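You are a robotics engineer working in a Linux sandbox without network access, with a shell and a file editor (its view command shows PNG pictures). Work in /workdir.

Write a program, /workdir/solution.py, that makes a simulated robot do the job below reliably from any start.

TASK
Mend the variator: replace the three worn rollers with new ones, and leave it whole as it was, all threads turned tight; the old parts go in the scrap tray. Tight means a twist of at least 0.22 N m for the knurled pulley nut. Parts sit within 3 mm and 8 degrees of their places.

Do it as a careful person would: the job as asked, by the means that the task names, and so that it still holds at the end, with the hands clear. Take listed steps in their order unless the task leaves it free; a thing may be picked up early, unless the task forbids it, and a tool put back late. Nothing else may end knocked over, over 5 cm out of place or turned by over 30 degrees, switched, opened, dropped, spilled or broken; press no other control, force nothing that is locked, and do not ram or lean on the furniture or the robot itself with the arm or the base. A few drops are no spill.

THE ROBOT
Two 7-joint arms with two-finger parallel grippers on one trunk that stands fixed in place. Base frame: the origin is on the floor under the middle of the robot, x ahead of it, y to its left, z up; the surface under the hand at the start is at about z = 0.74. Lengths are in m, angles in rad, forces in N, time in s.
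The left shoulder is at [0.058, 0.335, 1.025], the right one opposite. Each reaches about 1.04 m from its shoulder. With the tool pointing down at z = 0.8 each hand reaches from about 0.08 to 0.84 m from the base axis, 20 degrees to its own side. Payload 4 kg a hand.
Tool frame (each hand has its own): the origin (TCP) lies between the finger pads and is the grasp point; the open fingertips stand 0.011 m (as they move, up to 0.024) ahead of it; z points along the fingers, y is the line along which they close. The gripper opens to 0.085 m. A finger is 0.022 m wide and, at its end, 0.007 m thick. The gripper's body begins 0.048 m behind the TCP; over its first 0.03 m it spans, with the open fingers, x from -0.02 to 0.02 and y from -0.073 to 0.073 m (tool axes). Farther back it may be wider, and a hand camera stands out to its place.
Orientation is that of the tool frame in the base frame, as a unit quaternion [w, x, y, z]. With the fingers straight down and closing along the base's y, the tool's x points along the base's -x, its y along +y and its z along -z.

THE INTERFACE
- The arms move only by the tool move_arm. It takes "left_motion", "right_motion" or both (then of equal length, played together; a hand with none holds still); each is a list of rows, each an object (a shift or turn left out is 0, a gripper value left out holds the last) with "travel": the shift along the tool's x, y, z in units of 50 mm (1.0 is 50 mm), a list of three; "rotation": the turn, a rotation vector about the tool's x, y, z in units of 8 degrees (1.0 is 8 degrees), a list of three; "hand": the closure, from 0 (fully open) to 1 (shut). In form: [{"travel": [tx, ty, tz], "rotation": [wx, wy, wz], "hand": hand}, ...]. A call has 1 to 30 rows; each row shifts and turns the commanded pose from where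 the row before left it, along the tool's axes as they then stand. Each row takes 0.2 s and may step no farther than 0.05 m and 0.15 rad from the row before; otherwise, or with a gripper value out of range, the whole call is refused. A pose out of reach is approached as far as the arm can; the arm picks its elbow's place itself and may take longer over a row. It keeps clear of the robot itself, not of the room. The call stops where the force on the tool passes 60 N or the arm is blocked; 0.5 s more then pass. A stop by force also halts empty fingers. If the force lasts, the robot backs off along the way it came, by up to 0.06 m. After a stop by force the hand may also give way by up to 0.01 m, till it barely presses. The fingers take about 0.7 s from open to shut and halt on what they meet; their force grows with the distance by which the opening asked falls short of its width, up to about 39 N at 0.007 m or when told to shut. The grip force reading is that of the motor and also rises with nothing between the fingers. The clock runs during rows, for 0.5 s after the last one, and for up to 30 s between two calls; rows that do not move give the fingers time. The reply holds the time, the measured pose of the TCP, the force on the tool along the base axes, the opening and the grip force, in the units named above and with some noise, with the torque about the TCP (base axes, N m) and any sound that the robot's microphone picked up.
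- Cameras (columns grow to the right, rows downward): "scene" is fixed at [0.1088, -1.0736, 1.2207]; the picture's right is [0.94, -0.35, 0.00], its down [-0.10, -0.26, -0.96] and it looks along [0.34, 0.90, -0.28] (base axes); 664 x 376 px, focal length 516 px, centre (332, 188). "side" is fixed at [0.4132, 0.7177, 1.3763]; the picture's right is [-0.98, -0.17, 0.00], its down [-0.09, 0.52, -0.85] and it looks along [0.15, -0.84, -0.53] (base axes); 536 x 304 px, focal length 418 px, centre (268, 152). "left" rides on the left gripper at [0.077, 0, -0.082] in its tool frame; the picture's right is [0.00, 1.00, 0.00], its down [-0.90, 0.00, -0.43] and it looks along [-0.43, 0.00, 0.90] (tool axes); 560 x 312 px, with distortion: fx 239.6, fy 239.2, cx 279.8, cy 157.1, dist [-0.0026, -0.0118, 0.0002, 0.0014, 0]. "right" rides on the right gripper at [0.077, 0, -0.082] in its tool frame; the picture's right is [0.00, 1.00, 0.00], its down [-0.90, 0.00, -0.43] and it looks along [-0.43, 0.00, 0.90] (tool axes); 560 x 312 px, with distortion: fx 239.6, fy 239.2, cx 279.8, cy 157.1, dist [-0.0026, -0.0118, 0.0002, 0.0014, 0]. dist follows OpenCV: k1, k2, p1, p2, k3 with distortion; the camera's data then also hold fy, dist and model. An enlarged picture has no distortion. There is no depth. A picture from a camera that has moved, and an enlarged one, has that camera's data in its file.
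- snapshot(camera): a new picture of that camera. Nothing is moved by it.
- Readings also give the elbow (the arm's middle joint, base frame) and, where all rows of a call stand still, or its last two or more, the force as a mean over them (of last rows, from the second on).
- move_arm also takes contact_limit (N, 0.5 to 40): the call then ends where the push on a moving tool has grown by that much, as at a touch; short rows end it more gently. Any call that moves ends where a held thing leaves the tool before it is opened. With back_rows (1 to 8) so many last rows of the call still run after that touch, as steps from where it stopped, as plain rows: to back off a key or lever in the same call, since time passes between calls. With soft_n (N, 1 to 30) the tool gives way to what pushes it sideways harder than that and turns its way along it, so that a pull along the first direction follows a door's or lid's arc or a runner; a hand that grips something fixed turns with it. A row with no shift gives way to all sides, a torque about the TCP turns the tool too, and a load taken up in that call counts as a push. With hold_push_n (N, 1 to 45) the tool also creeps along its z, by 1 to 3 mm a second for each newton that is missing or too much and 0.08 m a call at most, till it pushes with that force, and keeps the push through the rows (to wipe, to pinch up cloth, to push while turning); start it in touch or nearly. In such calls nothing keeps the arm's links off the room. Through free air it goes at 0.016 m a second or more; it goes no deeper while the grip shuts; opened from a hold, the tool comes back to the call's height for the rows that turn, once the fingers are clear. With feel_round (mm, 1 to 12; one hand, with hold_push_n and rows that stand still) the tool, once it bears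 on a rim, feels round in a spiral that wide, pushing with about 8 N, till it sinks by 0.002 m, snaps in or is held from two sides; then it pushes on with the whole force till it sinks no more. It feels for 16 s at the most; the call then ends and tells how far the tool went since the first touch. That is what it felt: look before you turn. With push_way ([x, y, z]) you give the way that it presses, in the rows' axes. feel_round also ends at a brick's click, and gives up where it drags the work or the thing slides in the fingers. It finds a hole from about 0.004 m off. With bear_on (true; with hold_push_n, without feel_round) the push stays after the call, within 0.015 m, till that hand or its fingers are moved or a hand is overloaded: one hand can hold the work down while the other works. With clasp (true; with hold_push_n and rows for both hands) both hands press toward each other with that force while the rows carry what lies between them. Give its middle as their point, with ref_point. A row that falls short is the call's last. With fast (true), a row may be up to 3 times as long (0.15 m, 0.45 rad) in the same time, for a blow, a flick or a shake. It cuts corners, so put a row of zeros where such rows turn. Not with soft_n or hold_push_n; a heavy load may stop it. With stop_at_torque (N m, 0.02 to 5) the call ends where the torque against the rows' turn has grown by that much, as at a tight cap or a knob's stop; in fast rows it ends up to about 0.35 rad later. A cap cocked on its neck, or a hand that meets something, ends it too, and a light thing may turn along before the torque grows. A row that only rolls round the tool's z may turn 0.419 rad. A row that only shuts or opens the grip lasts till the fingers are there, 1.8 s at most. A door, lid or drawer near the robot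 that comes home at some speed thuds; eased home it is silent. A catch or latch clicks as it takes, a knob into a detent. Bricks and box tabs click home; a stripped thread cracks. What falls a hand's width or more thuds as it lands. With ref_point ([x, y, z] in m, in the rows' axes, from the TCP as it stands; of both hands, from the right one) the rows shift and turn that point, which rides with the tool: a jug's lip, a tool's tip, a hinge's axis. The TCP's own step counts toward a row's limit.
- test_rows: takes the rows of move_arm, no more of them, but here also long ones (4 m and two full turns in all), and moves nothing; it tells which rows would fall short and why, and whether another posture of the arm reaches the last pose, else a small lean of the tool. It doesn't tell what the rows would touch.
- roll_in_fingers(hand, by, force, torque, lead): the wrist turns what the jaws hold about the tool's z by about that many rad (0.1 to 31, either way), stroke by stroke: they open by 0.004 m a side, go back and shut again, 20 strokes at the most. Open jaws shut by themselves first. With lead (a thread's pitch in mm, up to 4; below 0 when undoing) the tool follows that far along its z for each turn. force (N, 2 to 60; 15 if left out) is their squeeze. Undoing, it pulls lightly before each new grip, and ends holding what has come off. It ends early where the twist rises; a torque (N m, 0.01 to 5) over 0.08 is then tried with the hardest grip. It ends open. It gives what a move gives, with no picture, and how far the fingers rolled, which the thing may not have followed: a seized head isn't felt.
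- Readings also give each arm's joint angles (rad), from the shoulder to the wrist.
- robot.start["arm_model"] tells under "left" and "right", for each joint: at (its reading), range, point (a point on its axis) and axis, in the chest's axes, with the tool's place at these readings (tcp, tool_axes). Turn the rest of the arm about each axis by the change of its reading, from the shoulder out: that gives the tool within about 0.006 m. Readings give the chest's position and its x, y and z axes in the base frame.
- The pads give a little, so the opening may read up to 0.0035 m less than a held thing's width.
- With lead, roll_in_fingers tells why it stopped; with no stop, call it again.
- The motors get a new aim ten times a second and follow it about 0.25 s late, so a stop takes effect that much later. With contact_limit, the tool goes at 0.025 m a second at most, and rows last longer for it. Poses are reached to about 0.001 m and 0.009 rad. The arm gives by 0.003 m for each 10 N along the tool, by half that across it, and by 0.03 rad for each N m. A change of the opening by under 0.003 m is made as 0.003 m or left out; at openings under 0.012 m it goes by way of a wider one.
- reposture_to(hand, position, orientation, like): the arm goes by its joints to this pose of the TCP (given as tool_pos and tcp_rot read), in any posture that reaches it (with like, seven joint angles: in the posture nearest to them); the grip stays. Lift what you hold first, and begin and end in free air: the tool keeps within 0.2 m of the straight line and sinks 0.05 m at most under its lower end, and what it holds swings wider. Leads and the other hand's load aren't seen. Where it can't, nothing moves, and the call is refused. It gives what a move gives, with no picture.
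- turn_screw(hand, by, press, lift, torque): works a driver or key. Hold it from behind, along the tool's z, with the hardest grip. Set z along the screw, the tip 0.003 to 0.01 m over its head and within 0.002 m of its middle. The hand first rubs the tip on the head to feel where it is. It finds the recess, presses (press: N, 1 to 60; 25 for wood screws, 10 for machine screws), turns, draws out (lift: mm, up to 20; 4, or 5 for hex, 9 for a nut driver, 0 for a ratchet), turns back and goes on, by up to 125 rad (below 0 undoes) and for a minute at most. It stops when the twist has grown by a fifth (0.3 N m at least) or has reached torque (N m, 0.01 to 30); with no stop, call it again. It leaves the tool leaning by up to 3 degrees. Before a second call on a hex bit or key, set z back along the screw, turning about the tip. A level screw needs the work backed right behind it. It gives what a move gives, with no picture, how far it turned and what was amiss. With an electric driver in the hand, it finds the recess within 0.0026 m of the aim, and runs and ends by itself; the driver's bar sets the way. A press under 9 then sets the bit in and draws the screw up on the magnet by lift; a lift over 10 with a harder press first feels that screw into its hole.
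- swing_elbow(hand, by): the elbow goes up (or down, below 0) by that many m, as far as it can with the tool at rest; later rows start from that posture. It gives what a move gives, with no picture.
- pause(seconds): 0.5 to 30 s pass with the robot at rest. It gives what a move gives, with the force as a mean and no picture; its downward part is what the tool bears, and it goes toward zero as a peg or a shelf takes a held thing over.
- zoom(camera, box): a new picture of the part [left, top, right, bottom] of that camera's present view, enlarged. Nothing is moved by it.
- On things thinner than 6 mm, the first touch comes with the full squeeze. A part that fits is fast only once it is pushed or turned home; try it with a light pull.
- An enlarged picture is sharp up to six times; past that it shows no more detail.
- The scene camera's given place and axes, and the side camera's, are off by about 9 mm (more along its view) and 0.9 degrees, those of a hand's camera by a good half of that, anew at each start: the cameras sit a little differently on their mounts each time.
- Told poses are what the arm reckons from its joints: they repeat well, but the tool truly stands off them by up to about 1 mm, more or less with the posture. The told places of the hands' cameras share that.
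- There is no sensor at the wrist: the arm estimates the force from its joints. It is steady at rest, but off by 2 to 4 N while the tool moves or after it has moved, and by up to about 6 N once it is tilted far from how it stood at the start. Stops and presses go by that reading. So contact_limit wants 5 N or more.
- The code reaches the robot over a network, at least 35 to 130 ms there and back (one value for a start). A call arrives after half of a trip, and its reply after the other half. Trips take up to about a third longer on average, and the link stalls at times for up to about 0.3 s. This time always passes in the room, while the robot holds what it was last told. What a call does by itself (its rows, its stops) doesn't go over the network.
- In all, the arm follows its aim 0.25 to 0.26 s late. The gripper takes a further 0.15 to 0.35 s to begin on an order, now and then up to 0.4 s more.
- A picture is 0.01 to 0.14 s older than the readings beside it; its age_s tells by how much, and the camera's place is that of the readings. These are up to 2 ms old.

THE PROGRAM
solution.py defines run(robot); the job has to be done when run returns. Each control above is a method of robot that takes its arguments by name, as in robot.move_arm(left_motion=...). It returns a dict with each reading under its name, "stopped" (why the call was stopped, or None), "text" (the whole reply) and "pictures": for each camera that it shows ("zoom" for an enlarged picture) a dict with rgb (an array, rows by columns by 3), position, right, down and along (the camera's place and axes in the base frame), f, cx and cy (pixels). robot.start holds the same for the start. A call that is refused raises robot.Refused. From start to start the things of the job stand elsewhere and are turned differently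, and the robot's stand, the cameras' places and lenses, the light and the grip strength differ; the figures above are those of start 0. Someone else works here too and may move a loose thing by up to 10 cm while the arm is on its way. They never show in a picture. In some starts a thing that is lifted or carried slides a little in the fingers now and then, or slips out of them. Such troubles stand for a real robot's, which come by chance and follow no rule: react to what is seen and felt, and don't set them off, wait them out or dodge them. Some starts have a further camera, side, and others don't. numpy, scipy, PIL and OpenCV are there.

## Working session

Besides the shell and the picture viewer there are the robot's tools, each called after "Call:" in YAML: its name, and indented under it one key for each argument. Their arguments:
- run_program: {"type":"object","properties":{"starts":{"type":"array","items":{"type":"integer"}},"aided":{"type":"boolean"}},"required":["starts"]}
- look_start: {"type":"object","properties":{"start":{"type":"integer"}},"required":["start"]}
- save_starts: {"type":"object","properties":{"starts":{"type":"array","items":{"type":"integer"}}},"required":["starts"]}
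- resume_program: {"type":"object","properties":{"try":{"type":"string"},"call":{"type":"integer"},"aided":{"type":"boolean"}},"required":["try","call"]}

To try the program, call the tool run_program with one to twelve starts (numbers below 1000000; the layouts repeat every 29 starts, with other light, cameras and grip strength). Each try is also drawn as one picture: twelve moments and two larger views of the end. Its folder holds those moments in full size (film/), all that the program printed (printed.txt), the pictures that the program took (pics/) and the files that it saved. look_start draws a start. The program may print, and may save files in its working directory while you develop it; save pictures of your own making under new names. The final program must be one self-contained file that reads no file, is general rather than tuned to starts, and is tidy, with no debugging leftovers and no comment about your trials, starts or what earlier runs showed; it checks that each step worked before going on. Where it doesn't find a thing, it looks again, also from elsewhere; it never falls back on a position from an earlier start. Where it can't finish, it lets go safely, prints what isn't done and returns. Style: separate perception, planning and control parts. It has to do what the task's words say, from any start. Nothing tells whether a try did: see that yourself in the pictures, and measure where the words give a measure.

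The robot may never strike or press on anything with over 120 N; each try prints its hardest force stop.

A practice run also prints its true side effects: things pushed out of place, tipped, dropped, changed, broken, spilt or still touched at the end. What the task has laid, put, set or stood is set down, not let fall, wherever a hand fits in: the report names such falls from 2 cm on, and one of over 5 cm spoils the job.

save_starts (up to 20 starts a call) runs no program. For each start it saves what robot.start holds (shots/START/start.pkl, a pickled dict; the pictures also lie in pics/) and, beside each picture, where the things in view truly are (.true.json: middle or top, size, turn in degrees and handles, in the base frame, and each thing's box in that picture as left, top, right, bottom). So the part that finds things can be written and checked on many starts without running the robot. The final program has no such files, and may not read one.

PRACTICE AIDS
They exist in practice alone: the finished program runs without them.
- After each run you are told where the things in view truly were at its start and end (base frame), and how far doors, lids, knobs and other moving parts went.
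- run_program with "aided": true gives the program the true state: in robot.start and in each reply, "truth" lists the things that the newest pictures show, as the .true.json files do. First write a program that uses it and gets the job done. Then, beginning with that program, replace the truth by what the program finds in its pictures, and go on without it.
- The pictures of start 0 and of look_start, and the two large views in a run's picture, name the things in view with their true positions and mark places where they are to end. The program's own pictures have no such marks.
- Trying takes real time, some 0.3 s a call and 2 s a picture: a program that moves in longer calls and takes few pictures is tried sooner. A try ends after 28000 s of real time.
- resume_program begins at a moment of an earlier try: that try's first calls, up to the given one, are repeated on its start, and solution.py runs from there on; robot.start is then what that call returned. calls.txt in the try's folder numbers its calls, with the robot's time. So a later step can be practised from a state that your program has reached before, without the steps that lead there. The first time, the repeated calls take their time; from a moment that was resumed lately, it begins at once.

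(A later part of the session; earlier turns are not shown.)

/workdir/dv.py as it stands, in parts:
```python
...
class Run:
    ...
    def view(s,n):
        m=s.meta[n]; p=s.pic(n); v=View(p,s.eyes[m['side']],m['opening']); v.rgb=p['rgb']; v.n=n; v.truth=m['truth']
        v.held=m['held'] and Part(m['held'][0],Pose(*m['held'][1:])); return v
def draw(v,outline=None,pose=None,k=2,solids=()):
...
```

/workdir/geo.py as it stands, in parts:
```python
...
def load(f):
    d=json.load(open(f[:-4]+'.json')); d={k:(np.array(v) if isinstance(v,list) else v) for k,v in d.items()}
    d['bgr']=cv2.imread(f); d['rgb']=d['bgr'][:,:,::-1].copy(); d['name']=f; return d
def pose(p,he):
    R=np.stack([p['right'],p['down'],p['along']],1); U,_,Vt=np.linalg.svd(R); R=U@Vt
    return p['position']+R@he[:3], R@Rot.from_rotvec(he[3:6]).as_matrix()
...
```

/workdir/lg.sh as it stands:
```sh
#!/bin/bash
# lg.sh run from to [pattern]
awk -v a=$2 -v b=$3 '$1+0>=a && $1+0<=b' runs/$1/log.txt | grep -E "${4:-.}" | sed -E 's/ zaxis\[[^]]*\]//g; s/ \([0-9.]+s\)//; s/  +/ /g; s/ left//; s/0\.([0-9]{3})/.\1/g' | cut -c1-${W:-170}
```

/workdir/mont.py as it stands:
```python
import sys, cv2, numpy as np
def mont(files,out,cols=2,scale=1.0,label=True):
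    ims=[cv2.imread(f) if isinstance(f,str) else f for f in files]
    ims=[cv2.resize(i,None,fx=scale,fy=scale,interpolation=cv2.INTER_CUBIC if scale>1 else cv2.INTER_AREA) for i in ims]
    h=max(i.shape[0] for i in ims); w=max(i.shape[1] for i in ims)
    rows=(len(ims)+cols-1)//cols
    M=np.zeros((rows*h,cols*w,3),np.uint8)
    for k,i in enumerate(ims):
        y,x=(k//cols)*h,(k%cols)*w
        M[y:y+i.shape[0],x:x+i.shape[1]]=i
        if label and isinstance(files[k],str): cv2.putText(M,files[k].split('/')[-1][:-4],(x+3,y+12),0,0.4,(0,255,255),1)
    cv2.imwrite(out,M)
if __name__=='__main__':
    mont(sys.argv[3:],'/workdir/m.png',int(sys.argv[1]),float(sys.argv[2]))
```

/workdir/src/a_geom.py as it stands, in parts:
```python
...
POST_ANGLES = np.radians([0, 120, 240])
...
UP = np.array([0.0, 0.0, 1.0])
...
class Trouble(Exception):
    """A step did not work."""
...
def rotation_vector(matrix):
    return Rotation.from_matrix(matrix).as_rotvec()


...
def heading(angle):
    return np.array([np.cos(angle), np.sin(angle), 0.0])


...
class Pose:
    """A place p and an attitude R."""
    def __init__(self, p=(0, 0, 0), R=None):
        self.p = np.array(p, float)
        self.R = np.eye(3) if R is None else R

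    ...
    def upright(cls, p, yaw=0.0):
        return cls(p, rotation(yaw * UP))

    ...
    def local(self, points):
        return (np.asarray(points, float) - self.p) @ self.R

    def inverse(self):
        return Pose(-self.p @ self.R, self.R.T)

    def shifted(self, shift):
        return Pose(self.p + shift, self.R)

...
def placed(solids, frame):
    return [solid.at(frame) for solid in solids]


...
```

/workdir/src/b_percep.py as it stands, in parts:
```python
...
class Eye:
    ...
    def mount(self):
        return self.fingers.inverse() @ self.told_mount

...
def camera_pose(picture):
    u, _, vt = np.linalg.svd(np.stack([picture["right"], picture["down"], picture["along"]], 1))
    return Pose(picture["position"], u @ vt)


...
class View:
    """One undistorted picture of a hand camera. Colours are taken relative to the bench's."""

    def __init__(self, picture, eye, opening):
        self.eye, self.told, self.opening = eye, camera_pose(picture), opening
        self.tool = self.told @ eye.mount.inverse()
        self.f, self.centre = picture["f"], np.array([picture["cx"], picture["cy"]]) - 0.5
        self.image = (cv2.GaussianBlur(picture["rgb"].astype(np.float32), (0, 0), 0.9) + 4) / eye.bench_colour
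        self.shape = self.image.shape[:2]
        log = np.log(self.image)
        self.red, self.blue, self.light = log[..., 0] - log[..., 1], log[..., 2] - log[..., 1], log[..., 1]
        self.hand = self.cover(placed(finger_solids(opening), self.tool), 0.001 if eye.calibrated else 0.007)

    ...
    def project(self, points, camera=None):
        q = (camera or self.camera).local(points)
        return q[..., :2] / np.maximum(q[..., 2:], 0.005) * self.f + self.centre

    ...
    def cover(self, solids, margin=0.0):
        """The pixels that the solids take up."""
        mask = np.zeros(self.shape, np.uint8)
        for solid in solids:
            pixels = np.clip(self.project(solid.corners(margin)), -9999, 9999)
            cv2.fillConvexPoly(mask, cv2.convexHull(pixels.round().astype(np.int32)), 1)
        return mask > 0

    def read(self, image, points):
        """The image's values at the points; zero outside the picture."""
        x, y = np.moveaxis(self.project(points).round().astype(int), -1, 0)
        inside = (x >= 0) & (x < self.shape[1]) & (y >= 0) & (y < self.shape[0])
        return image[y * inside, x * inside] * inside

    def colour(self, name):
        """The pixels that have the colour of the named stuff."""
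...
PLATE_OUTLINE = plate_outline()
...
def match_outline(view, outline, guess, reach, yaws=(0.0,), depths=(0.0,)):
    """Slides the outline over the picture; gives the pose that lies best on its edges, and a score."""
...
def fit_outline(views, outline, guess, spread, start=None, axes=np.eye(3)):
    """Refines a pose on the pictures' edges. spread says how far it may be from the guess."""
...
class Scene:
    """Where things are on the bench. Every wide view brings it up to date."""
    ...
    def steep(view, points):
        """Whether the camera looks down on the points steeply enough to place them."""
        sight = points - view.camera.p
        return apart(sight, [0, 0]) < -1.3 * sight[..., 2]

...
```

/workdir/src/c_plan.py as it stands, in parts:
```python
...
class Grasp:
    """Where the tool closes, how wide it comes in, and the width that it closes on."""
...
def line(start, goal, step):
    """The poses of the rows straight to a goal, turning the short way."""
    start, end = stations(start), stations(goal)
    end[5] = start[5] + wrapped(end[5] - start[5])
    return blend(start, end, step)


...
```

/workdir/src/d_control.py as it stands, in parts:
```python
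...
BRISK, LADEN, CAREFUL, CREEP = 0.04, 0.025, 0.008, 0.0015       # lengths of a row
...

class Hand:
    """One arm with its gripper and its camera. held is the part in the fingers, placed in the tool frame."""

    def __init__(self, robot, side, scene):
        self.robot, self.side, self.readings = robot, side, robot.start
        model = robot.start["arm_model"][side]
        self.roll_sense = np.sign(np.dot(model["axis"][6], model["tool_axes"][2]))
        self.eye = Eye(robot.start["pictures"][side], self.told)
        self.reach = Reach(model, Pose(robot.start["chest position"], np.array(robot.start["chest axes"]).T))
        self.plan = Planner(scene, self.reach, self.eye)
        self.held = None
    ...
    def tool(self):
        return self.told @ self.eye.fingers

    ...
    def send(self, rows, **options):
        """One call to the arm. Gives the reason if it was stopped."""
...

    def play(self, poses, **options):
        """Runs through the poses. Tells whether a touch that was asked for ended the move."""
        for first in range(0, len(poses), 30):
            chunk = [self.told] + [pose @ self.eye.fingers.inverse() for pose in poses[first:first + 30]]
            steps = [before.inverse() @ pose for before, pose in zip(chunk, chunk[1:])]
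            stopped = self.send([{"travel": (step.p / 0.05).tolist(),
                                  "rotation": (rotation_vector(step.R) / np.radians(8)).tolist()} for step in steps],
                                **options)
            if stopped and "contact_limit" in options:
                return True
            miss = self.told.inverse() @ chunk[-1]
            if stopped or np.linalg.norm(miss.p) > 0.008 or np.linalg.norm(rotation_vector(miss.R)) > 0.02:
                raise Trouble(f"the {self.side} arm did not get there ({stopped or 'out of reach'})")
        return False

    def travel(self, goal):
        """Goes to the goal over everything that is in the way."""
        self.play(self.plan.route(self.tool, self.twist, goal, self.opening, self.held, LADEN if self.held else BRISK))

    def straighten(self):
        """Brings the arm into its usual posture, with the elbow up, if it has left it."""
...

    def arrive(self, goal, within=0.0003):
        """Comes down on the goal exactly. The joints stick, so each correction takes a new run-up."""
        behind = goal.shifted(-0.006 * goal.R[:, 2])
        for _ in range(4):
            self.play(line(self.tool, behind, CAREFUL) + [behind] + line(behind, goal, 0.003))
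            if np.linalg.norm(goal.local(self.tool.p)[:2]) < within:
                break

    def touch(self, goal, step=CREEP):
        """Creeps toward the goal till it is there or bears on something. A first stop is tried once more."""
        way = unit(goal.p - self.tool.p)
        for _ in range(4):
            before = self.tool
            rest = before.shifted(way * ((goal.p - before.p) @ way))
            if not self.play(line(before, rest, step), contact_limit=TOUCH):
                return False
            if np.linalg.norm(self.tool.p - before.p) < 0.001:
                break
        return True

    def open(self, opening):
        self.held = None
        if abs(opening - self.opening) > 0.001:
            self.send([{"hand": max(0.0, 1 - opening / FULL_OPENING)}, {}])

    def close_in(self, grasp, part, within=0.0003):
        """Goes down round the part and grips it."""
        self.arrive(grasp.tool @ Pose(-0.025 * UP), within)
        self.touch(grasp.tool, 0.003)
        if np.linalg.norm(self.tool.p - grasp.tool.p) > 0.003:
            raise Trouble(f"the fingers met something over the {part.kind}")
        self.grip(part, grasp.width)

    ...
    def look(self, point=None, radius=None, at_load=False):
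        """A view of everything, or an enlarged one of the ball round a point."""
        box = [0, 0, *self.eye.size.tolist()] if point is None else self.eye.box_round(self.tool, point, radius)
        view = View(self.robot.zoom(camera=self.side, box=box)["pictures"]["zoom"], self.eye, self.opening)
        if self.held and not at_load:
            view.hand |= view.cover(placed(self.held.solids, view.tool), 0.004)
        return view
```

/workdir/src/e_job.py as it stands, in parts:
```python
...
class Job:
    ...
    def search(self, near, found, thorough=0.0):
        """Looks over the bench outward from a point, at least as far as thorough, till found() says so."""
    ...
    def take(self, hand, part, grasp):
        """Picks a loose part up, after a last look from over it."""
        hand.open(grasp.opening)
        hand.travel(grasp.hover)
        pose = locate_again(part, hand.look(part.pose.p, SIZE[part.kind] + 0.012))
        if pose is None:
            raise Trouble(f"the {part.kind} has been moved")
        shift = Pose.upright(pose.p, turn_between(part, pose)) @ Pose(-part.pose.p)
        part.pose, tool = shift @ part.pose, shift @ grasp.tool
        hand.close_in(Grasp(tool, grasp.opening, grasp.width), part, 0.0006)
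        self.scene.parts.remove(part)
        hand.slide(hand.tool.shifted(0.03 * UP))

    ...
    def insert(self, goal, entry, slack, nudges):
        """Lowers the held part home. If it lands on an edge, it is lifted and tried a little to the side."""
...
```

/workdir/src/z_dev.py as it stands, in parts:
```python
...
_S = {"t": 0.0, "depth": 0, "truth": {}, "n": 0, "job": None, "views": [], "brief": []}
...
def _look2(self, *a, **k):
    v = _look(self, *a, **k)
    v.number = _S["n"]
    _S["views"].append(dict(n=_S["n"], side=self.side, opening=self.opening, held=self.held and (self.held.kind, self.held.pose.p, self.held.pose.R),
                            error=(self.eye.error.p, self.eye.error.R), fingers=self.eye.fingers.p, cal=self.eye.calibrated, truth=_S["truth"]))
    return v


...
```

Call:
run_program:
  starts: [22,14]
  aided: true

```text
start 22: the program ran to its end; ended at 363 s after 103 calls; force stops 0; side effects: ramp plate is still touched; picture: runs/015_start22/film.png
truly, at the start (base frame, m): blue roller middle [0.746, 0.074, 0.751], turned 163.0 degrees; blue roller middle [0.407, -0.159, 0.749], turned 3.0 degrees; yellow roller middle [0.61, 0.098, 0.801], turned 90.0 degrees; blue roller middle [0.501, 0.161, 0.751], turned 80.0 degrees; yellow roller middle [0.577, 0.041, 0.801], turned -150.0 degrees; ramp plate middle [0.61, 0.06, 0.822], turned -90.0 degrees; knurled pulley nut middle [0.61, 0.06, 0.838], turned -90.0 degrees; worn roller middle [0.61, 0.022, 0.801], turned -90.0 degrees; worn roller middle [0.577, 0.079, 0.801], turned 150.0 degrees; scrap tray top [0.646, -0.166, 0.744], turned -90.0 degrees; roller cradle middle [0.417, -0.062, 0.745], turned -104.0 degrees; scrap tray middle [0.646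, -0.166, 0.754], turned -90.0 degrees; roller cradle middle [0.73, -0.16, 0.745], turned -90.0 degrees
truly, at the end (base frame, m): blue roller middle [0.746, 0.074, 0.751], turned 163.0 degrees; yellow roller middle [0.643, 0.041, 0.801], turned -30.0 degrees; blue roller middle [0.407, -0.159, 0.749], turned 3.0 degrees; yellow roller middle [0.61, 0.098, 0.801], turned 90.0 degrees; blue roller middle [0.501, 0.161, 0.751], turned 80.0 degrees; yellow roller middle [0.577, 0.041, 0.801], turned -150.0 degrees; ramp plate middle [0.611, 0.059, 0.86], turned -94.0 degrees; knurled pulley nut middle [0.597, 0.208, 0.747], turned -65.0 degrees; worn roller middle [0.61, 0.022, 0.801], turned -90.0 degrees; worn roller middle [0.643, 0.079, 0.801], turned 30.0 degrees; worn roller middle [0.577, 0.079, 0.801], turned 150.0 degrees; scrap tray top [0.646, -0.166, 0.744], turned -90.0 degrees; scrap tray middle [0.646, -0.166, 0.754], turned -90.0 degrees; roller cradle middle [0.417, -0.062, 0.745], turned -104.0 degrees; roller cradle middle [0.68, 0.28, 0.745], turned -90.0 degrees; roller cradle middle [0.73, -0.16, 0.745], turned -90.0 degrees
hover in tool [-0.8 -1.6 73.6] [-6.  4.] seat [ 0.2 -0.   0.2] 0.001 0.84 [2.4, -0.6, -1.2]
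open in tool [-1.1 -1.7 28.3] [ 4. -3.] seat [0.4 0.1 0.7] 0.001 0.86 [2.9, -0.3, -1.4]
gripped in tool [-1.3  0.1 28.7] [ 4. -3.] seat [0.1 0.  0.8] -0.015 0.89 [3.6, 1.9, -2.1]
up4 in tool [-1.4  0.  28.8] [12. -1.] seat [ 0.  -0.1  1.6] -0.013 0.88 [3.3, 2.9, -6.5]
up24 in tool [-1.6 -0.1 28.8] [27.  8.] seat [-1.  -1.3 23.8] -0.013 0.74 [2.1, 0.2, -3.5]
up44 in tool [-1.6 -0.1 28.8] [26.  4.] seat [-1.2 -1.2 43.5] -0.002 0.70 [1.9, -0.8, -4.5]
held in tool [-1.6 -0.1 28.8] [26.  5.] seat [-1.2 -1.2 43.3] -0.006 0.70 [1.9, -0.8, -4.5]
   touch [0, 0, 0, 0, 0, 0] t351 [-0.3  0.9 14. ] -0.004 [1.9, 1.2, -4.1] []
   feel t355 [-0.5  1.2  8.6] -0.004 [0.7, -0.2, -3.8] []
   rock t359 [0.3 1.7 0.3] 0.02 [-1.6, 0.6, 5.4] ["left joints allow a turn about the tool's z of: [3.491, -3.491]"]
end in tool [-1.9 -0.  28.7] [15.  7.] seat [0.2 0.1 0.7] -0.015 0.85 [-1.6, 0.6, 5.4]
363s touch the left arm did not get there (out of reach); 363s k)
  File "solution.py", line 1253, in play
    raise Trouble(f"the {self.side} arm did not get there ({stopped or 'out of reach'})")
<run_path>.Trouble: the left arm did not get there (out of reach)

start 14: the program ran to its end; ended at 396 s after 115 calls; force stops 0; side effects: ramp plate is still touched; picture: runs/015_start14/film.png
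truly, at the start (base frame, m): blue roller middle [0.625, 0.206, 0.751], turned 128.0 degrees; blue roller middle [0.569, 0.017, 0.751], turned 28.0 degrees; yellow roller middle [0.66, 0.148, 0.801], turned 90.0 degrees; blue roller middle [0.549, 0.089, 0.751], turned 47.0 degrees; yellow roller middle [0.627, 0.091, 0.801], turned -150.0 degrees; ramp plate middle [0.661, 0.11, 0.822], turned -90.0 degrees; knurled pulley nut middle [0.66, 0.11, 0.838], turned -90.0 degrees; worn roller middle [0.627, 0.129, 0.801], turned 150.0 degrees; scrap tray top [0.688, -0.087, 0.744], turned -83.0 degrees; roller cradle middle [0.59, -0.11, 0.745], turned -90.0 degrees; scrap tray middle [0.688, -0.087, 0.754], turned -83.0 degrees
truly, at the end (base frame, m): blue roller middle [0.625, 0.206, 0.751], turned 128.0 degrees; yellow roller middle [0.693, 0.091, 0.801], turned -30.0 degrees; blue roller middle [0.569, 0.017, 0.751], turned 28.0 degrees; yellow roller middle [0.66, 0.148, 0.801], turned 90.0 degrees; blue roller middle [0.549, 0.089, 0.751], turned 47.0 degrees; yellow roller middle [0.627, 0.091, 0.801], turned -150.0 degrees; ramp plate middle [0.661, 0.111, 0.862], turned -93.0 degrees; knurled pulley nut middle [0.518, 0.175, 0.747], turned -88.0 degrees; worn roller middle [0.66, 0.072, 0.801], turned -90.0 degrees; worn roller middle [0.693, 0.129, 0.801], turned 30.0 degrees; worn roller middle [0.627, 0.129, 0.801], turned 150.0 degrees; scrap tray top [0.688, -0.087, 0.744], turned -83.0 degrees; scrap tray middle [0.688, -0.087, 0.754], turned -83.0 degrees; roller cradle middle [0.73, 0.33, 0.745], turned -90.0 degrees; roller cradle middle [0.59, -0.11, 0.745], turned -90.0 degrees; roller cradle middle [0.78, -0.11, 0.745], turned -90.0 degrees
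hover in tool [-2.7  0.  73.1] [3. 7.] seat [0.  0.2 0.2] 0.001 0.87 [-2.6, 0.8, -0.6]
open in tool [-2.4 -0.7 28.3] [-2. -1.] seat [-0.1  0.3  0.3] 0.002 0.84 [-2.1, 0.2, 1.2]
gripped in tool [-2.5  0.  28.4] [-2. -2.] seat [-0.1 -0.3  0.4] 0.016 0.85 [-2.2, 1.0, 1.3]
up4 in tool [-2.3  0.  28.5] [-10.   1.] seat [-0.1  0.3  2.5] 0.018 0.87 [-1.0, 1.4, -2.3]
up24 in tool [-2.2  0.  28.5] [-12.   2.] seat [ 0.1  0.1 23.7] 0.033 0.91 [-1.0, 1.0, -1.9]
up44 in tool [-2.3 -0.  28.5] [-10.   3.] seat [ 0.2 -0.8 43.4] -0.008 0.84 [-3.3, 0.0, -2.9]
held in tool [-2.3 -0.  28.5] [-11.   2.] seat [ 0.2 -0.8 43.3] 0.033 0.91 [-3.3, 0.0, -2.9]
   touch [0, 0, 0, 0, 0, 0] t346 [-1.6  0.8  0.6] 0.001 [-4.6, 0.7, 3.3] ["left joints allow a turn about the tool's z of: [3.491, -3.491]"]
end in tool [-2.4  0.1 28.5] [-3.  2.] seat [ 0.3 -0.2  0.4] 0.003 0.89 [-4.6, 0.7, 3.3]
held in tool [-2.4  0.  28.5] [-2.  1.] seat [ 1.6 -0.8 40.5] 0.003 0.87 [-1.7, -0.4, -1.7]
   touch [0.002, 0, 0, 0, 0, 0] t356 [ 2.5 -0.6 29.7] -0.004 [-2.7, -0.3, -2.3] []
   feel t363 [-1.6  0.8  0.8] -0.004 [-2.2, 1.5, -1.5] []
end in tool [-2.4  0.1 28.5] [2. 1.] seat [ 0.3 -0.1  0.6] -0.003 0.88 [-2.2, 1.5, -1.5]
held in tool [-2.4  0.  28.5] [3. 0.] seat [ 0.8  0.  43.9] -0.003 0.87 [-1.4, 1.6, -3.1]
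   touch [0, 0.002, 0, 0, 0, 0.04] t375 [-0.9 -1.4 15.9] -0.039 [-2.4, 1.0, -2.3] []
   feel t388 [-2.2  0.7  8.6] -0.065 [-0.6, 0.5, -0.7] []
   rock t392 [-1.9  0.6  0.8] -0.041 [-3.3, 0.8, 4.9] ["left joints allow a turn about the tool's z of: [3.316, -3.491]"]
end in tool [-2.6  0.1 28.2] [ 6. -2.] seat [-0.1  0.3  0.7] -0.016 0.87 [-3.3, 0.8, 4.9]
396s touch the left arm did not get there (out of reach); 396s k)
  File "solution.py", line 1253, in play
    raise Trouble(f"the {self.side} arm did not get there ({stopped or 'out of reach'})")
<run_path>.Trouble: the left arm did not get there (out of reach)
```

```bash
cd /workdir; cat > t3.py <<'E'
from dv import *
import re
r=Run(sys.argv[1]); last=None; k=0
for l in open(r.d+'/log.txt'):
    m=re.search(r'#(\d+) +travel (\w+) .* at P\(([-\d.]+),([-\d.]+),([-\d.]+)\|y([-\d.]+) zaxis\[(.*?)\].* tw([-\d.]+)/',l)
    if m and int(m[1])+1 in r.meta and int(m[1])>20:
        v=r.view(int(m[1])+1); p=np.array([float(m[i]) for i in (3,4,5)]); k+=1
        if k%3==0: print(m[1],m[2],p,'tw',m[8],'diff base',np.round((v.tool.p-p)*1000,1),'tool',np.round((v.tool.p-p)@v.tool.R*1000,1),'z',np.round((v.tool.R[:,2]-np.array(m[7].split(),float))*1000),round(np.degrees(v.tool.yaw)-float(m[6]),1))
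    if k>45: break
E
python3 t3.py 013_start14; tail -12 runs/015_start14/log.txt | cut -c1-250
```

```text
26 left [0.662 0.109 0.902] tw 3.10 diff base [ 1.6 -0.7 -0.5] tool [1.8 0.1 0.5] z [ 1. -5.  0.] -0.1
40 left [0.6619 0.1095 0.903 ] tw 3.14 diff base [ 1.9 -0.8 -0.4] tool [2.1 0.1 0.4] z [ 1. -3.  0.] -0.0
62 left [0.5171 0.1764 0.8094] tw 3.51 diff base [ 2.3 -0.6 -0.3] tool [2.3 0.6 0.3] z [ 2. -2.  0.] -0.0
91 left [0.6302 0.1458 0.8975] tw 1.75 diff base [ 0.3 -0.7 -0.8] tool [ 0.5 -0.3  0.9] z [ 0. -0. -0.] -0.0
111 left [ 0.6596 -0.0747  0.8886] tw 3.58 diff base [ 2.2 -0.8 -0.1] tool [2.3 0.4 0.4] z [ 1. -3.  0.] -0.1
128 left [ 0.6574 -0.0736  0.8886] tw 3.58 diff base [ 2.  -0.7 -0.3] tool [2.  0.4 0.6] z [ 2. -3.  1.] -0.0
147 left [ 0.6266 -0.045   0.8729] tw 3.23 diff base [ 1.8 -1.4  0.3] tool [2.2 0.2 0.7] z [ 0. -2.  0.] -0.0
153 left [0.7536 0.2517 0.987 ] tw 3.96 diff base [ 2.   0.2 -0. ] tool [1.6 1.1 0.3] z [ 1. -1.  0.] 0.0
159 left [0.7518 0.4057 0.9878] tw 3.94 diff base [ 1.8  0.  -0.4] tool [1.  1.4 0.6] z [ 2. -1. -0.] -0.1
167 left [ 0.6058 -0.3487  0.9308] tw 4.08 diff base [ 2.2 -0.3  0.4] tool [2.1 0.1 0.8] z [ 1. -1.  1.] -0.1
176 left [0.7095 0.1677 0.988 ] tw 3.98 diff base [ 2.1  0.1 -0.3] tool [1.8 1.1 0.3] z [ 1. -1.  0.] -0.1
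182 left [0.5253 0.0763 0.8545] tw 4.06 diff base [ 1.9 -0.1 -0.4] tool [1.7 0.9 0.4] z [ 2. -3.  0.] -0.1
188 left [0.5483 0.0857 0.8203] tw 4.37 diff base [ 1.7 -0.1 -0.2] tool [1.1 1.3 0.2] z [ 4. -3.  0.] 0.0
208 left [0.4705 0.0018 0.9888] tw 4.01 diff base [ 2.6 -0.5 -0.4] tool [2.5 1.  0.4] z [ 1. -2.  0.] -0.1
214 left [0.7542 0.2516 0.9873] tw 3.96 diff base [2.1 0.4 0.3] tool [ 1.8  1.1 -0. ] z [ 3. -2.  1.] -0.1
    ~~~~~~~~~~^^^^^^^^^^^^^^^^^^^^^^^^^^^^^^^^^^^^^^^^^^^^^^^^^^^^^^^^^^^^^^^^^^^^^
  File "solution.py", line 1890, in wrapper
    out = fn(*a, **k)
  File "solution.py", line 1288, in touch
    if not self.play(line(before, rest, step), contact_limit=TOUCH):
           ~~~~~~~~~^^^^^^^^^^^^^^^^^^^^^^^^^^^^^^^^^^^^^^^^^^^^^^^
  File "solution.py", line 1971, in _play2
    out = _play(self, poses, **k)
  File "solution.py", line 1253, in play
    raise Trouble(f"the {self.side} arm did not get there ({stopped or 'out of reach'})")
<run_path>.Trouble: the left arm did not get there (out of reach)
```

```bash
cd /workdir; cat > t3.py <<'E'
from dv import *
import re
for name in sys.argv[1:]:
  r=Run(name); rows=[]
  for l in open(r.d+'/log.txt'):
    m=re.search(r'#(\d+) +travel (\w+) .* at P\(([-\d.]+),([-\d.]+),([-\d.]+)\|y([-\d.]+)( zaxis\[(.*?)\])?.* tw([-\d.]+)/',l)
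    if m and int(m[1])+1 in r.meta and int(m[1])>20:
        n=int(m[1])+1; j=json.load(open(r.files[n][:-3]+'json')); j=j.get('camera',j); e=r.eyes[m[2]]
        t=camera_pose({k:np.array(v) for k,v in j.items() if k in('right','down','along','position')})@e.mount.inverse(); p=np.array([float(m[i]) for i in (3,4,5)])
        rows.append((float(m[6]),*p,*((t.p-p)*1000),*((t.p-p)@t.R*1000),t.R[2,2]))
  rows=np.array(sorted(rows)); rows=rows[rows[:,-1]<-0.99]
  print(name)
  for lo in range(-180,180,40):
      s=rows[(rows[:,0]>=lo)&(rows[:,0]<lo+40)]
      if len(s): print(lo,len(s),'base',s[:,4:7].mean(0).round(1),s[:,4:7].std(0).round(1),'tool',s[:,7:10].mean(0).round(1))
print({k:v for k,v in j.items()})
E
python3 t3.py 013_start14 013_start0 013_start23; cat start0/pics/000_left.json
```

```text
013_start14
-140 4 base [ 0.3 -1.  -0.3] [0.3 0.2 0.2] tool [ 0.8 -0.8  0.3]
-100 8 base [ 1.  -1.4 -0.3] [0.2 0.2 0.2] tool [ 1.4 -0.8  0.3]
-60 17 base [ 1.7 -1.  -0.3] [0.2 0.2 0.3] tool [ 2.  -0.2  0.4]
-20 33 base [ 2.  -0.6 -0.4] [0.2 0.3 0.2] tool [2.1 0.4 0.4]
20 21 base [ 2.   0.1 -0.2] [0.2 0.2 0.2] tool [1.6 1.1 0.3]
60 3 base [ 1.3  0.8 -0.2] [0.3 0.1 0.1] tool [1.  1.2 0.2]
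013_start0
-180 1 base [ 0.5 -0.2 -0. ] [0. 0. 0.] tool [-0.2 -0.5  0. ]
-140 5 base [ 0.5 -0.5  0.1] [0.  0.2 0.2] tool [ 0.3 -0.6 -0.1]
-100 2 base [ 0.7 -1.   0.2] [0.1 0.  0.1] tool [ 1.  -0.7 -0.2]
-60 38 base [ 1.4 -0.7  0. ] [0.2 0.2 0.2] tool [ 1.5 -0.1 -0. ]
-20 7 base [ 1.6 -0.4 -0. ] [0.2 0.1 0.2] tool [1.6 0.2 0. ]
20 7 base [1.7 0.2 0.1] [0.1 0.2 0.1] tool [ 1.5  0.9 -0.1]
013_start23
-20 1 base [-2.2  0.3  0.3] [0. 0. 0.] tool [-2.1 -0.9 -0.3]
20 29 base [-2.  -0.4  0.1] [0.2 0.2 0.2] tool [-1.8 -0.9 -0.1]
100 1 base [-0.8 -0.5  0.1] [0. 0. 0.] tool [-0.3 -0.9 -0.2]
140 1 base [-0.2 -0.7 -0. ] [0. 0. 0.] tool [-0.3 -0.7  0. ]
{'position': [0.5585, 0.1916, 1.0676], 'right': [0.7228, -0.6911, -0.0007], 'down': [-0.6226, -0.6516, 0.4334], 'along': [-0.2999, -0.3129, -0.9012], 'f': 225.5, 'cx': 281.7, 'cy': 157.2, 'age_s': 0.024}
{"position": [0.4166, 0.2289, 1.1123], "right": [-0.001, 1.0, 0.0004], "down": [0.9029, 0.0008, 0.43], "along": [0.43, 0.0008, -0.9029], "f": 239.6, "cx": 279.8, "cy": 157.1, "fy": 239.2, "dist": [-0.0026, -0.0118, 0.0002, 0.0014, 0], "model": "radial", "age_s": 0.131}
```

```bash
cd /workdir
cat > t4.py <<'E'
from dv import *
import re
for name in sys.argv[1:]:
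  r=Run(name)
  seen=set()
  for l in open(r.d+'/log.txt'):
    m=re.search(r'ground_shows V(\d+) (\w+) \[(.*?)\] ([\d.]+) -> (\w+)',l)
    if m and (m[3] not in seen):
        seen.add(m[3]); v=r.view(int(m[1])); p=np.array(m[3].split(),float); rad=float(m[4])
        if v.held: v.hand|=v.cover(placed(v.held.solids,v.tool),0.004)
        pts=p+np.array([k*rad*heading(a) for k in (0.3,0.65,1) for a in np.arange(24)*np.pi/12]); ok=v.read(~v.hand,pts)>0
        q=lambda im:np.percentile(v.read(im,pts)[ok],[3,50,97]).round(2) if ok.any() else ''
        print(name,m[1],m[2],v.held.kind,m[5],ok.sum(),q(v.red),q(v.blue),q(v.light))
E
python3 t4.py 013_start23 013_start14 013_start0 015_start22
```

```text
013_start23 102 bench nut True 41 [-0.02 -0.01  0.02] [-0.01  0.02  0.04] [-0.71 -0.61 -0.31]
013_start23 120 bench plate False 6 [0.01 0.06 0.13] [-0.11 -0.06  0.  ] [-1.05 -0.76 -0.3 ]
013_start14 63 bench nut True 37 [-0.01  0.01  0.02] [-0.02 -0.01  0.  ] [-0.35 -0.27 -0.16]
013_start14 80 bench plate True 4 [0.02 0.03 0.03] [-0.03 -0.01  0.01] [-0.65 -0.56 -0.45]
013_start14 105 tray worn roller True 58 [0.63 0.69 0.79] [0.12 0.15 0.17] [-0.85 -0.64 -0.48]
013_start14 122 tray worn roller True 51 [0.62 0.69 0.98] [-0.06  0.15  0.16] [-1.31 -0.53 -0.44]
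013_start14 141 tray worn roller True 41 [0.71 0.75 0.79] [0.12 0.13 0.15] [-0.62 -0.58 -0.54]
013_start14 358 bench plate True 4 [-0.01  0.    0.01] [-0.01  0.01  0.03] [-0.74 -0.63 -0.49]
013_start14 443 bench plate True 4 [0.   0.03 0.05] [-0.04 -0.03 -0.  ] [-0.53 -0.43 -0.26]
013_start14 518 bench plate True 5 [0.03 0.03 0.04] [-0.02 -0.01 -0.01] [-0.49 -0.46 -0.4 ]
013_start0 154 bench nut True 32 [-0.01  0.01  0.03] [-0.03 -0.01  0.01] [-0.45 -0.29 -0.01]
013_start0 167 bench plate True 5 [-0.03 -0.01 -0.  ] [-0.    0.02  0.03] [-0.63 -0.5  -0.31]
013_start0 188 tray worn roller True 20 [0.68 0.72 0.79] [0.1  0.13 0.15] [-0.67 -0.51 -0.44]
013_start0 204 tray worn roller True 27 [0.71 0.76 0.8 ] [0.1  0.12 0.14] [-0.81 -0.75 -0.67]
013_start0 220 tray worn roller True 20 [0.77 0.81 0.84] [0.08 0.11 0.13] [-0.82 -0.74 -0.64]
013_start0 291 bench new roller True 60 [-0.01 -0.    0.01] [-0.01 -0.    0.01] [-0.32 -0.25 -0.08]
015_start22 70 bench nut True 37 [0.01 0.02 0.03] [-0.02 -0.    0.01] [-0.15 -0.07  0.02]
```

```bash
cd /workdir; cat > t4.py <<'E'
from dv import *
import glob
for d in sorted(glob.glob('runs/012_*')+glob.glob('runs/013_*')):
    name=d.split('/')[1]; r=Run(name); vals=[]; bench=[]
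    for n in list(r.meta)[7:16]:
        m=r.meta[n]
        if not m['cal'] or not m['truth']: continue
        v=r.view(n)
        if v.f>260: continue
        for t in v.truth.get('roller cradle',[]):
            c=Pose.upright(t['centre'],np.radians(t['yaw']))
            pts=c(np.array([[x,y,0] for x in np.linspace(-.008,.008,5) for y in np.linspace(-.008,.008,5)]))
            ok=v.read(~v.hand,pts)>0
            if ok.all() and Scene.steep(v,c.p): vals.append([np.median(v.read(im,pts)) for im in (v.red,v.blue,v.light)]+[v.read(v.colour('cradle'),pts).mean()])
    if vals: vals=np.array(vals); print(name,len(vals),vals.min(0).round(2),vals.max(0).round(2))
print(t)
E
python3 t4.py
```

```text
012_start1 7 [ 0.01 -0.25 -0.01  0.  ] [ 0.14 -0.04  0.29  1.  ]
012_start12 6 [ 0.08 -0.28 -0.17  0.88] [ 0.16 -0.14  0.05  1.  ]
012_start17 5 [ 0.07 -0.26 -0.19  0.84] [ 0.16 -0.12  0.03  1.  ]
012_start19 6 [ 0.02 -0.22 -0.03  0.  ] [ 0.14 -0.07  0.34  1.  ]
012_start2 6 [ 0.04 -0.24 -0.06  0.  ] [ 0.14 -0.07  0.25  1.  ]
012_start22 8 [ 0.03 -0.24 -0.02  0.08] [ 0.14 -0.03  0.3   1.  ]
012_start23 6 [ 0.02 -0.23  0.02  0.  ] [ 0.11 -0.05  0.3   1.  ]
012_start27 8 [ 0.06 -0.27 -0.3   0.04] [ 0.16 -0.09  0.06  1.  ]
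012_start6 5 [ 0.05 -0.21 -0.02  0.  ] [ 0.11 -0.07  0.23  1.  ]
013_start0 4 [ 0.09 -0.26 -0.13  1.  ] [ 0.14 -0.17 -0.09  1.  ]
013_start14 5 [ 0.07 -0.21 -0.04  0.  ] [ 0.1  -0.08  0.12  1.  ]
013_start22 8 [ 0.04 -0.25 -0.08  0.04] [ 0.15 -0.09  0.29  1.  ]
013_start23 6 [ 0.02 -0.23 -0.06  0.  ] [ 0.11 -0.06  0.23  1.  ]
{'name': 'roller cradle', 'centre': [0.59, -0.26, 0.745], 'size': [0.14, 0.032, 0.01], 'yaw': -90.0, 'tilt': 0, 'foot_top_z': [0.74, 0.75]}
```

```bash
cd /workdir; python3 - <<'E'
def sub(path, old, new, count=1):
    s=open(path).read()
    assert old in s, (path, old[:60])
    open(path,'w').write(s.replace(old,new,count))
def between(path, a, b, new):
    s=open(path).read(); i=s.index(a); j=s.index(b,i)
    open(path,'w').write(s[:i]+new+s[j:])
open('ed.py','w').write('''def sub(path, old, new, count=1):
    path='/workdir/src/'+path; s=open(path).read()
    assert old in s, (path, old[:60])
    open(path,'w').write(s.replace(old,new,count))
def between(path, a, b, new):
    path='/workdir/src/'+path; s=open(path).read(); i=s.index(a); j=s.index(b,i) if b else len(s)
    open(path,'w').write(s[:i]+new+s[j:])
B,C,D,J,A,Z='b_percep.py','c_plan.py','d_control.py','e_job.py','a_geom.py','z_dev.py'
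''')
E
python3 - <<'E'
import sys; sys.path.insert(0,'/workdir')
from ed import *
sub(B,'''    def __init__(self, picture, eye, opening):
        self.eye, self.told, self.opening = eye, camera_pose(picture), opening
        self.tool = self.told @ eye.mount.inverse()
''','''    def __init__(self, picture, eye, tcp, opening):
        """The camera's place is reckoned from the told TCP, which is what the arm is steered by."""
        told_tool = Pose(tcp, camera_pose(picture).R @ eye.told_mount.R.T)
        self.eye, self.opening = eye, opening
        self.told, self.tool = told_tool @ eye.told_mount, told_tool @ eye.fingers
''')
sub(D,'''        view = View(self.robot.zoom(camera=self.side, box=box)["pictures"]["zoom"], self.eye, self.opening)
''','''        self.readings = {**self.readings, **self.robot.zoom(camera=self.side, box=box)}
        view = View(self.readings["pictures"]["zoom"], self.eye, self.told.p, self.opening)
''')
between(D,'    def play(self','    def travel(','''    def play(self, poses, **options):
        """Runs through the poses. Tells whether a touch that was asked for ended the move."""
        for first in range(0, len(poses), 30):
            chunk = poses[first:first + 30]
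            for _ in range(2):
                told = [self.told] + [pose @ self.eye.fingers.inverse() for pose in chunk]
                steps = [before.inverse() @ pose for before, pose in zip(told, told[1:])]
                stopped = self.send([row(step.p, rotation_vector(step.R)) for step in steps], **options)
                if stopped and "contact_limit" in options:
                    return True
                miss = self.tool.inverse() @ chunk[-1]
                there = np.linalg.norm(miss.p) < 0.005 and np.linalg.norm(rotation_vector(miss.R)) < 0.02
                if stopped or there or np.linalg.norm(miss.p) > 0.02:
                    break
                chunk = line(self.tool, chunk[-1], CAREFUL)
            if stopped or not there:
                raise Trouble(f"the {self.side} arm did not get there ({stopped or 'out of reach'})")
        return False

''')
sub(D,'''

class Hand:''','''

def row(shift=(0, 0, 0), turn=(0, 0, 0)):
    """A row for move_arm, from metres and radians in tool axes."""
    return {"travel": np.divide(shift, 0.05).tolist(), "rotation": np.divide(turn, np.radians(8)).tolist()}


class Hand:''')
between(D,'    def arrive(','    def touch(','''    def arrive(self, goal, within=0.0005):
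        """Comes down on the goal exactly. The joints stick, so a correction takes a new run-up."""
        behind = goal.shifted(-0.006 * goal.R[:, 2])
        for _ in range(2):
            self.play(line(self.tool, behind, CAREFUL) + [behind] + line(behind, goal, 0.003))
            if np.linalg.norm(goal.local(self.tool.p)[:2]) < within:
                break

''')
sub(D,'''    def open(self, opening):''','''    def feel_in(self):
        """Presses the held part on the edge that it has landed on, and circles till it sinks."""
        self.send([row()] * 3, hold_push_n=8, feel_round=4)

    def press_and_turn(self, angle):
        self.send([row(turn=np.sign(angle) * 0.01 * UP)] * round(abs(angle) / 0.01), hold_push_n=6, soft_n=5)

    def open(self, opening):''')
sub(D,'''    def close_in(self, grasp, part, within=0.0003):
        """Goes down round the part and grips it."""
        self.arrive(grasp.tool @ Pose(-0.025 * UP), within)''','''    def close_in(self, grasp, part):
        """Goes down round the part and grips it."""
        self.arrive(grasp.tool @ Pose(-0.025 * UP))''')
sub(J,"hand.close_in(Grasp(tool, grasp.opening, grasp.width), part, 0.0006)","hand.close_in(Grasp(tool, grasp.opening, grasp.width), part)")
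sub(Z,"_S[\"views\"].append(dict(n=_S[\"n\"],","_S[\"views\"].append(dict(n=_S[\"n\"], tcp=self.told.p,")
s=open('/workdir/dv.py').read().replace("v=View(p,s.eyes[m['side']],m['opening'])","e=s.eyes[m['side']]; v=View(p,e,m['tcp'] if 'tcp' in m else (camera_pose(p)@e.told_mount.inverse()).p,m['opening'])")
open('/workdir/dv.py','w').write(s)
E
cd /workdir; W=170 ./lg.sh 015_start14 60 330 "spin |>>|nut_on|grip|touch" | tail -12 | cut -c1-170
cat > t5.py <<'E'
from dv import *
r=Run('015_start14'); ims=[]
ns=[n for n in r.meta if r.meta[n]['held'] and r.meta[n]['held'][0]=='plate']
print(ns)
for n in (ns[0],ns[5]):
    v=r.view(n); g=Pose.upright(v.tool(v.held.pose.p),0)
    p,_=match_outline(v,PLATE_OUTLINE,g,0.006,depths=(-0.003,0,0.003))
    p=fit_outline([v],PLATE_OUTLINE,p,[0.003,0.003,0.003,0.03,0.03,0.02]); print(p.yaw)
    im=draw(v,PLATE_OUTLINE,p,5)
    for a in POST_ANGLES:
        c=((v.project(p(0.051*heading(a)))+.5)*5).astype(int)
        if 0<c[0]<2800 and 0<c[1]<1500 and v.read(~v.hand,p(0.051*heading(a))[None])[0]: ims.append(cv2.getRectSubPix(im,(400,400),tuple(map(float,c))))
mont(ims[:6],'m.png',3)
E
python3 t5.py
```

```text
 204.7 #47 nut_on_stud V47 P(.6612,.1095,.8315|y-0.0) -> P(.6612,.1095,.8369|y-0.0) agree 1.00 TRUE err_mm [ 1.2 -0.5 0.9] yaw -88.0 tilt 0
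 272.4 #51 >> roll_in_fingers ['fingers rolled: -12.566', 'strokes: 5']
 272.4 #51 spin -18.0000 1.0000 -> at P(.6604,.1100,.8661|y159.7) tw6.01/6.27 o.0480 F[-1.1, 0.0, 0.4]
 280.4 #55 nut_on_stud V55 P(.6612,.1095,.8315|y-0.0) -> P(.6612,.1095,.8394|y-0.0) agree 0.72 TRUE err_mm [ 1.2 -0.5 1.4] yaw -88.0 tilt 0
 297.1 #60 >> roll_in_fingers ['fingers rolled: -3.142', 'strokes: 2', 'stopped: it has come off its thread and is still held']
 297.1 #60 spin -8.9257 1.0000 -> it has come off its thread and is still held at P(.6590,.1093,.8705|y159.4) tw6.01/6.28 o.0312 F[-0.5, 0.1, -1.1]
 297.1 #61 nut_on_stud V61 P(.6612,.1095,.8315|y-0.0) -> P(.6612,.1095,.8443|y-0.0) agree 0.68 TRUE err_mm [1.2 0.5 1.3] yaw 92.0 tilt 1
 298.4 #62 grip nut:P(.6612,.1095,.8443|y-0.0) .0336 at P(.6590,.1093,.8704|y159.4) tw6.01/6.28 o.0312 F[-0.8, -0.1, -1.1]
 301.7 #63 touch P(.6590,.1093,.8904|y159.4) -> False err_mm [ 0.1 0.1 -0.1] F[-0.7, 0.8, -1.3]
 316.3 #71 touch P(.5181,.1753,.7628|y-20.6) -> True err_mm [ 0.6 -0.3 -4.8] F[-2.5, 0.9, -0.1]
 328.1 #80 grip plate:P(.6612,.1095,.8145|y-0.0) .0314 at P(.6616,.1096,.8437|y-20.2) tw3.20/3.14 o.0295 F[-2.2, 1.0, 1.3]
 329.4 #82 touch P(.6616,.1096,.8477|y-20.2) -> False err_mm [-0.2 -0.2 2.2] F[-1.0, 1.4, -2.3]
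[81, 83, 85, 87, 88, 93, 95, 103, 105, 114]
0.015372969943983432
0.0026136380771313384
```

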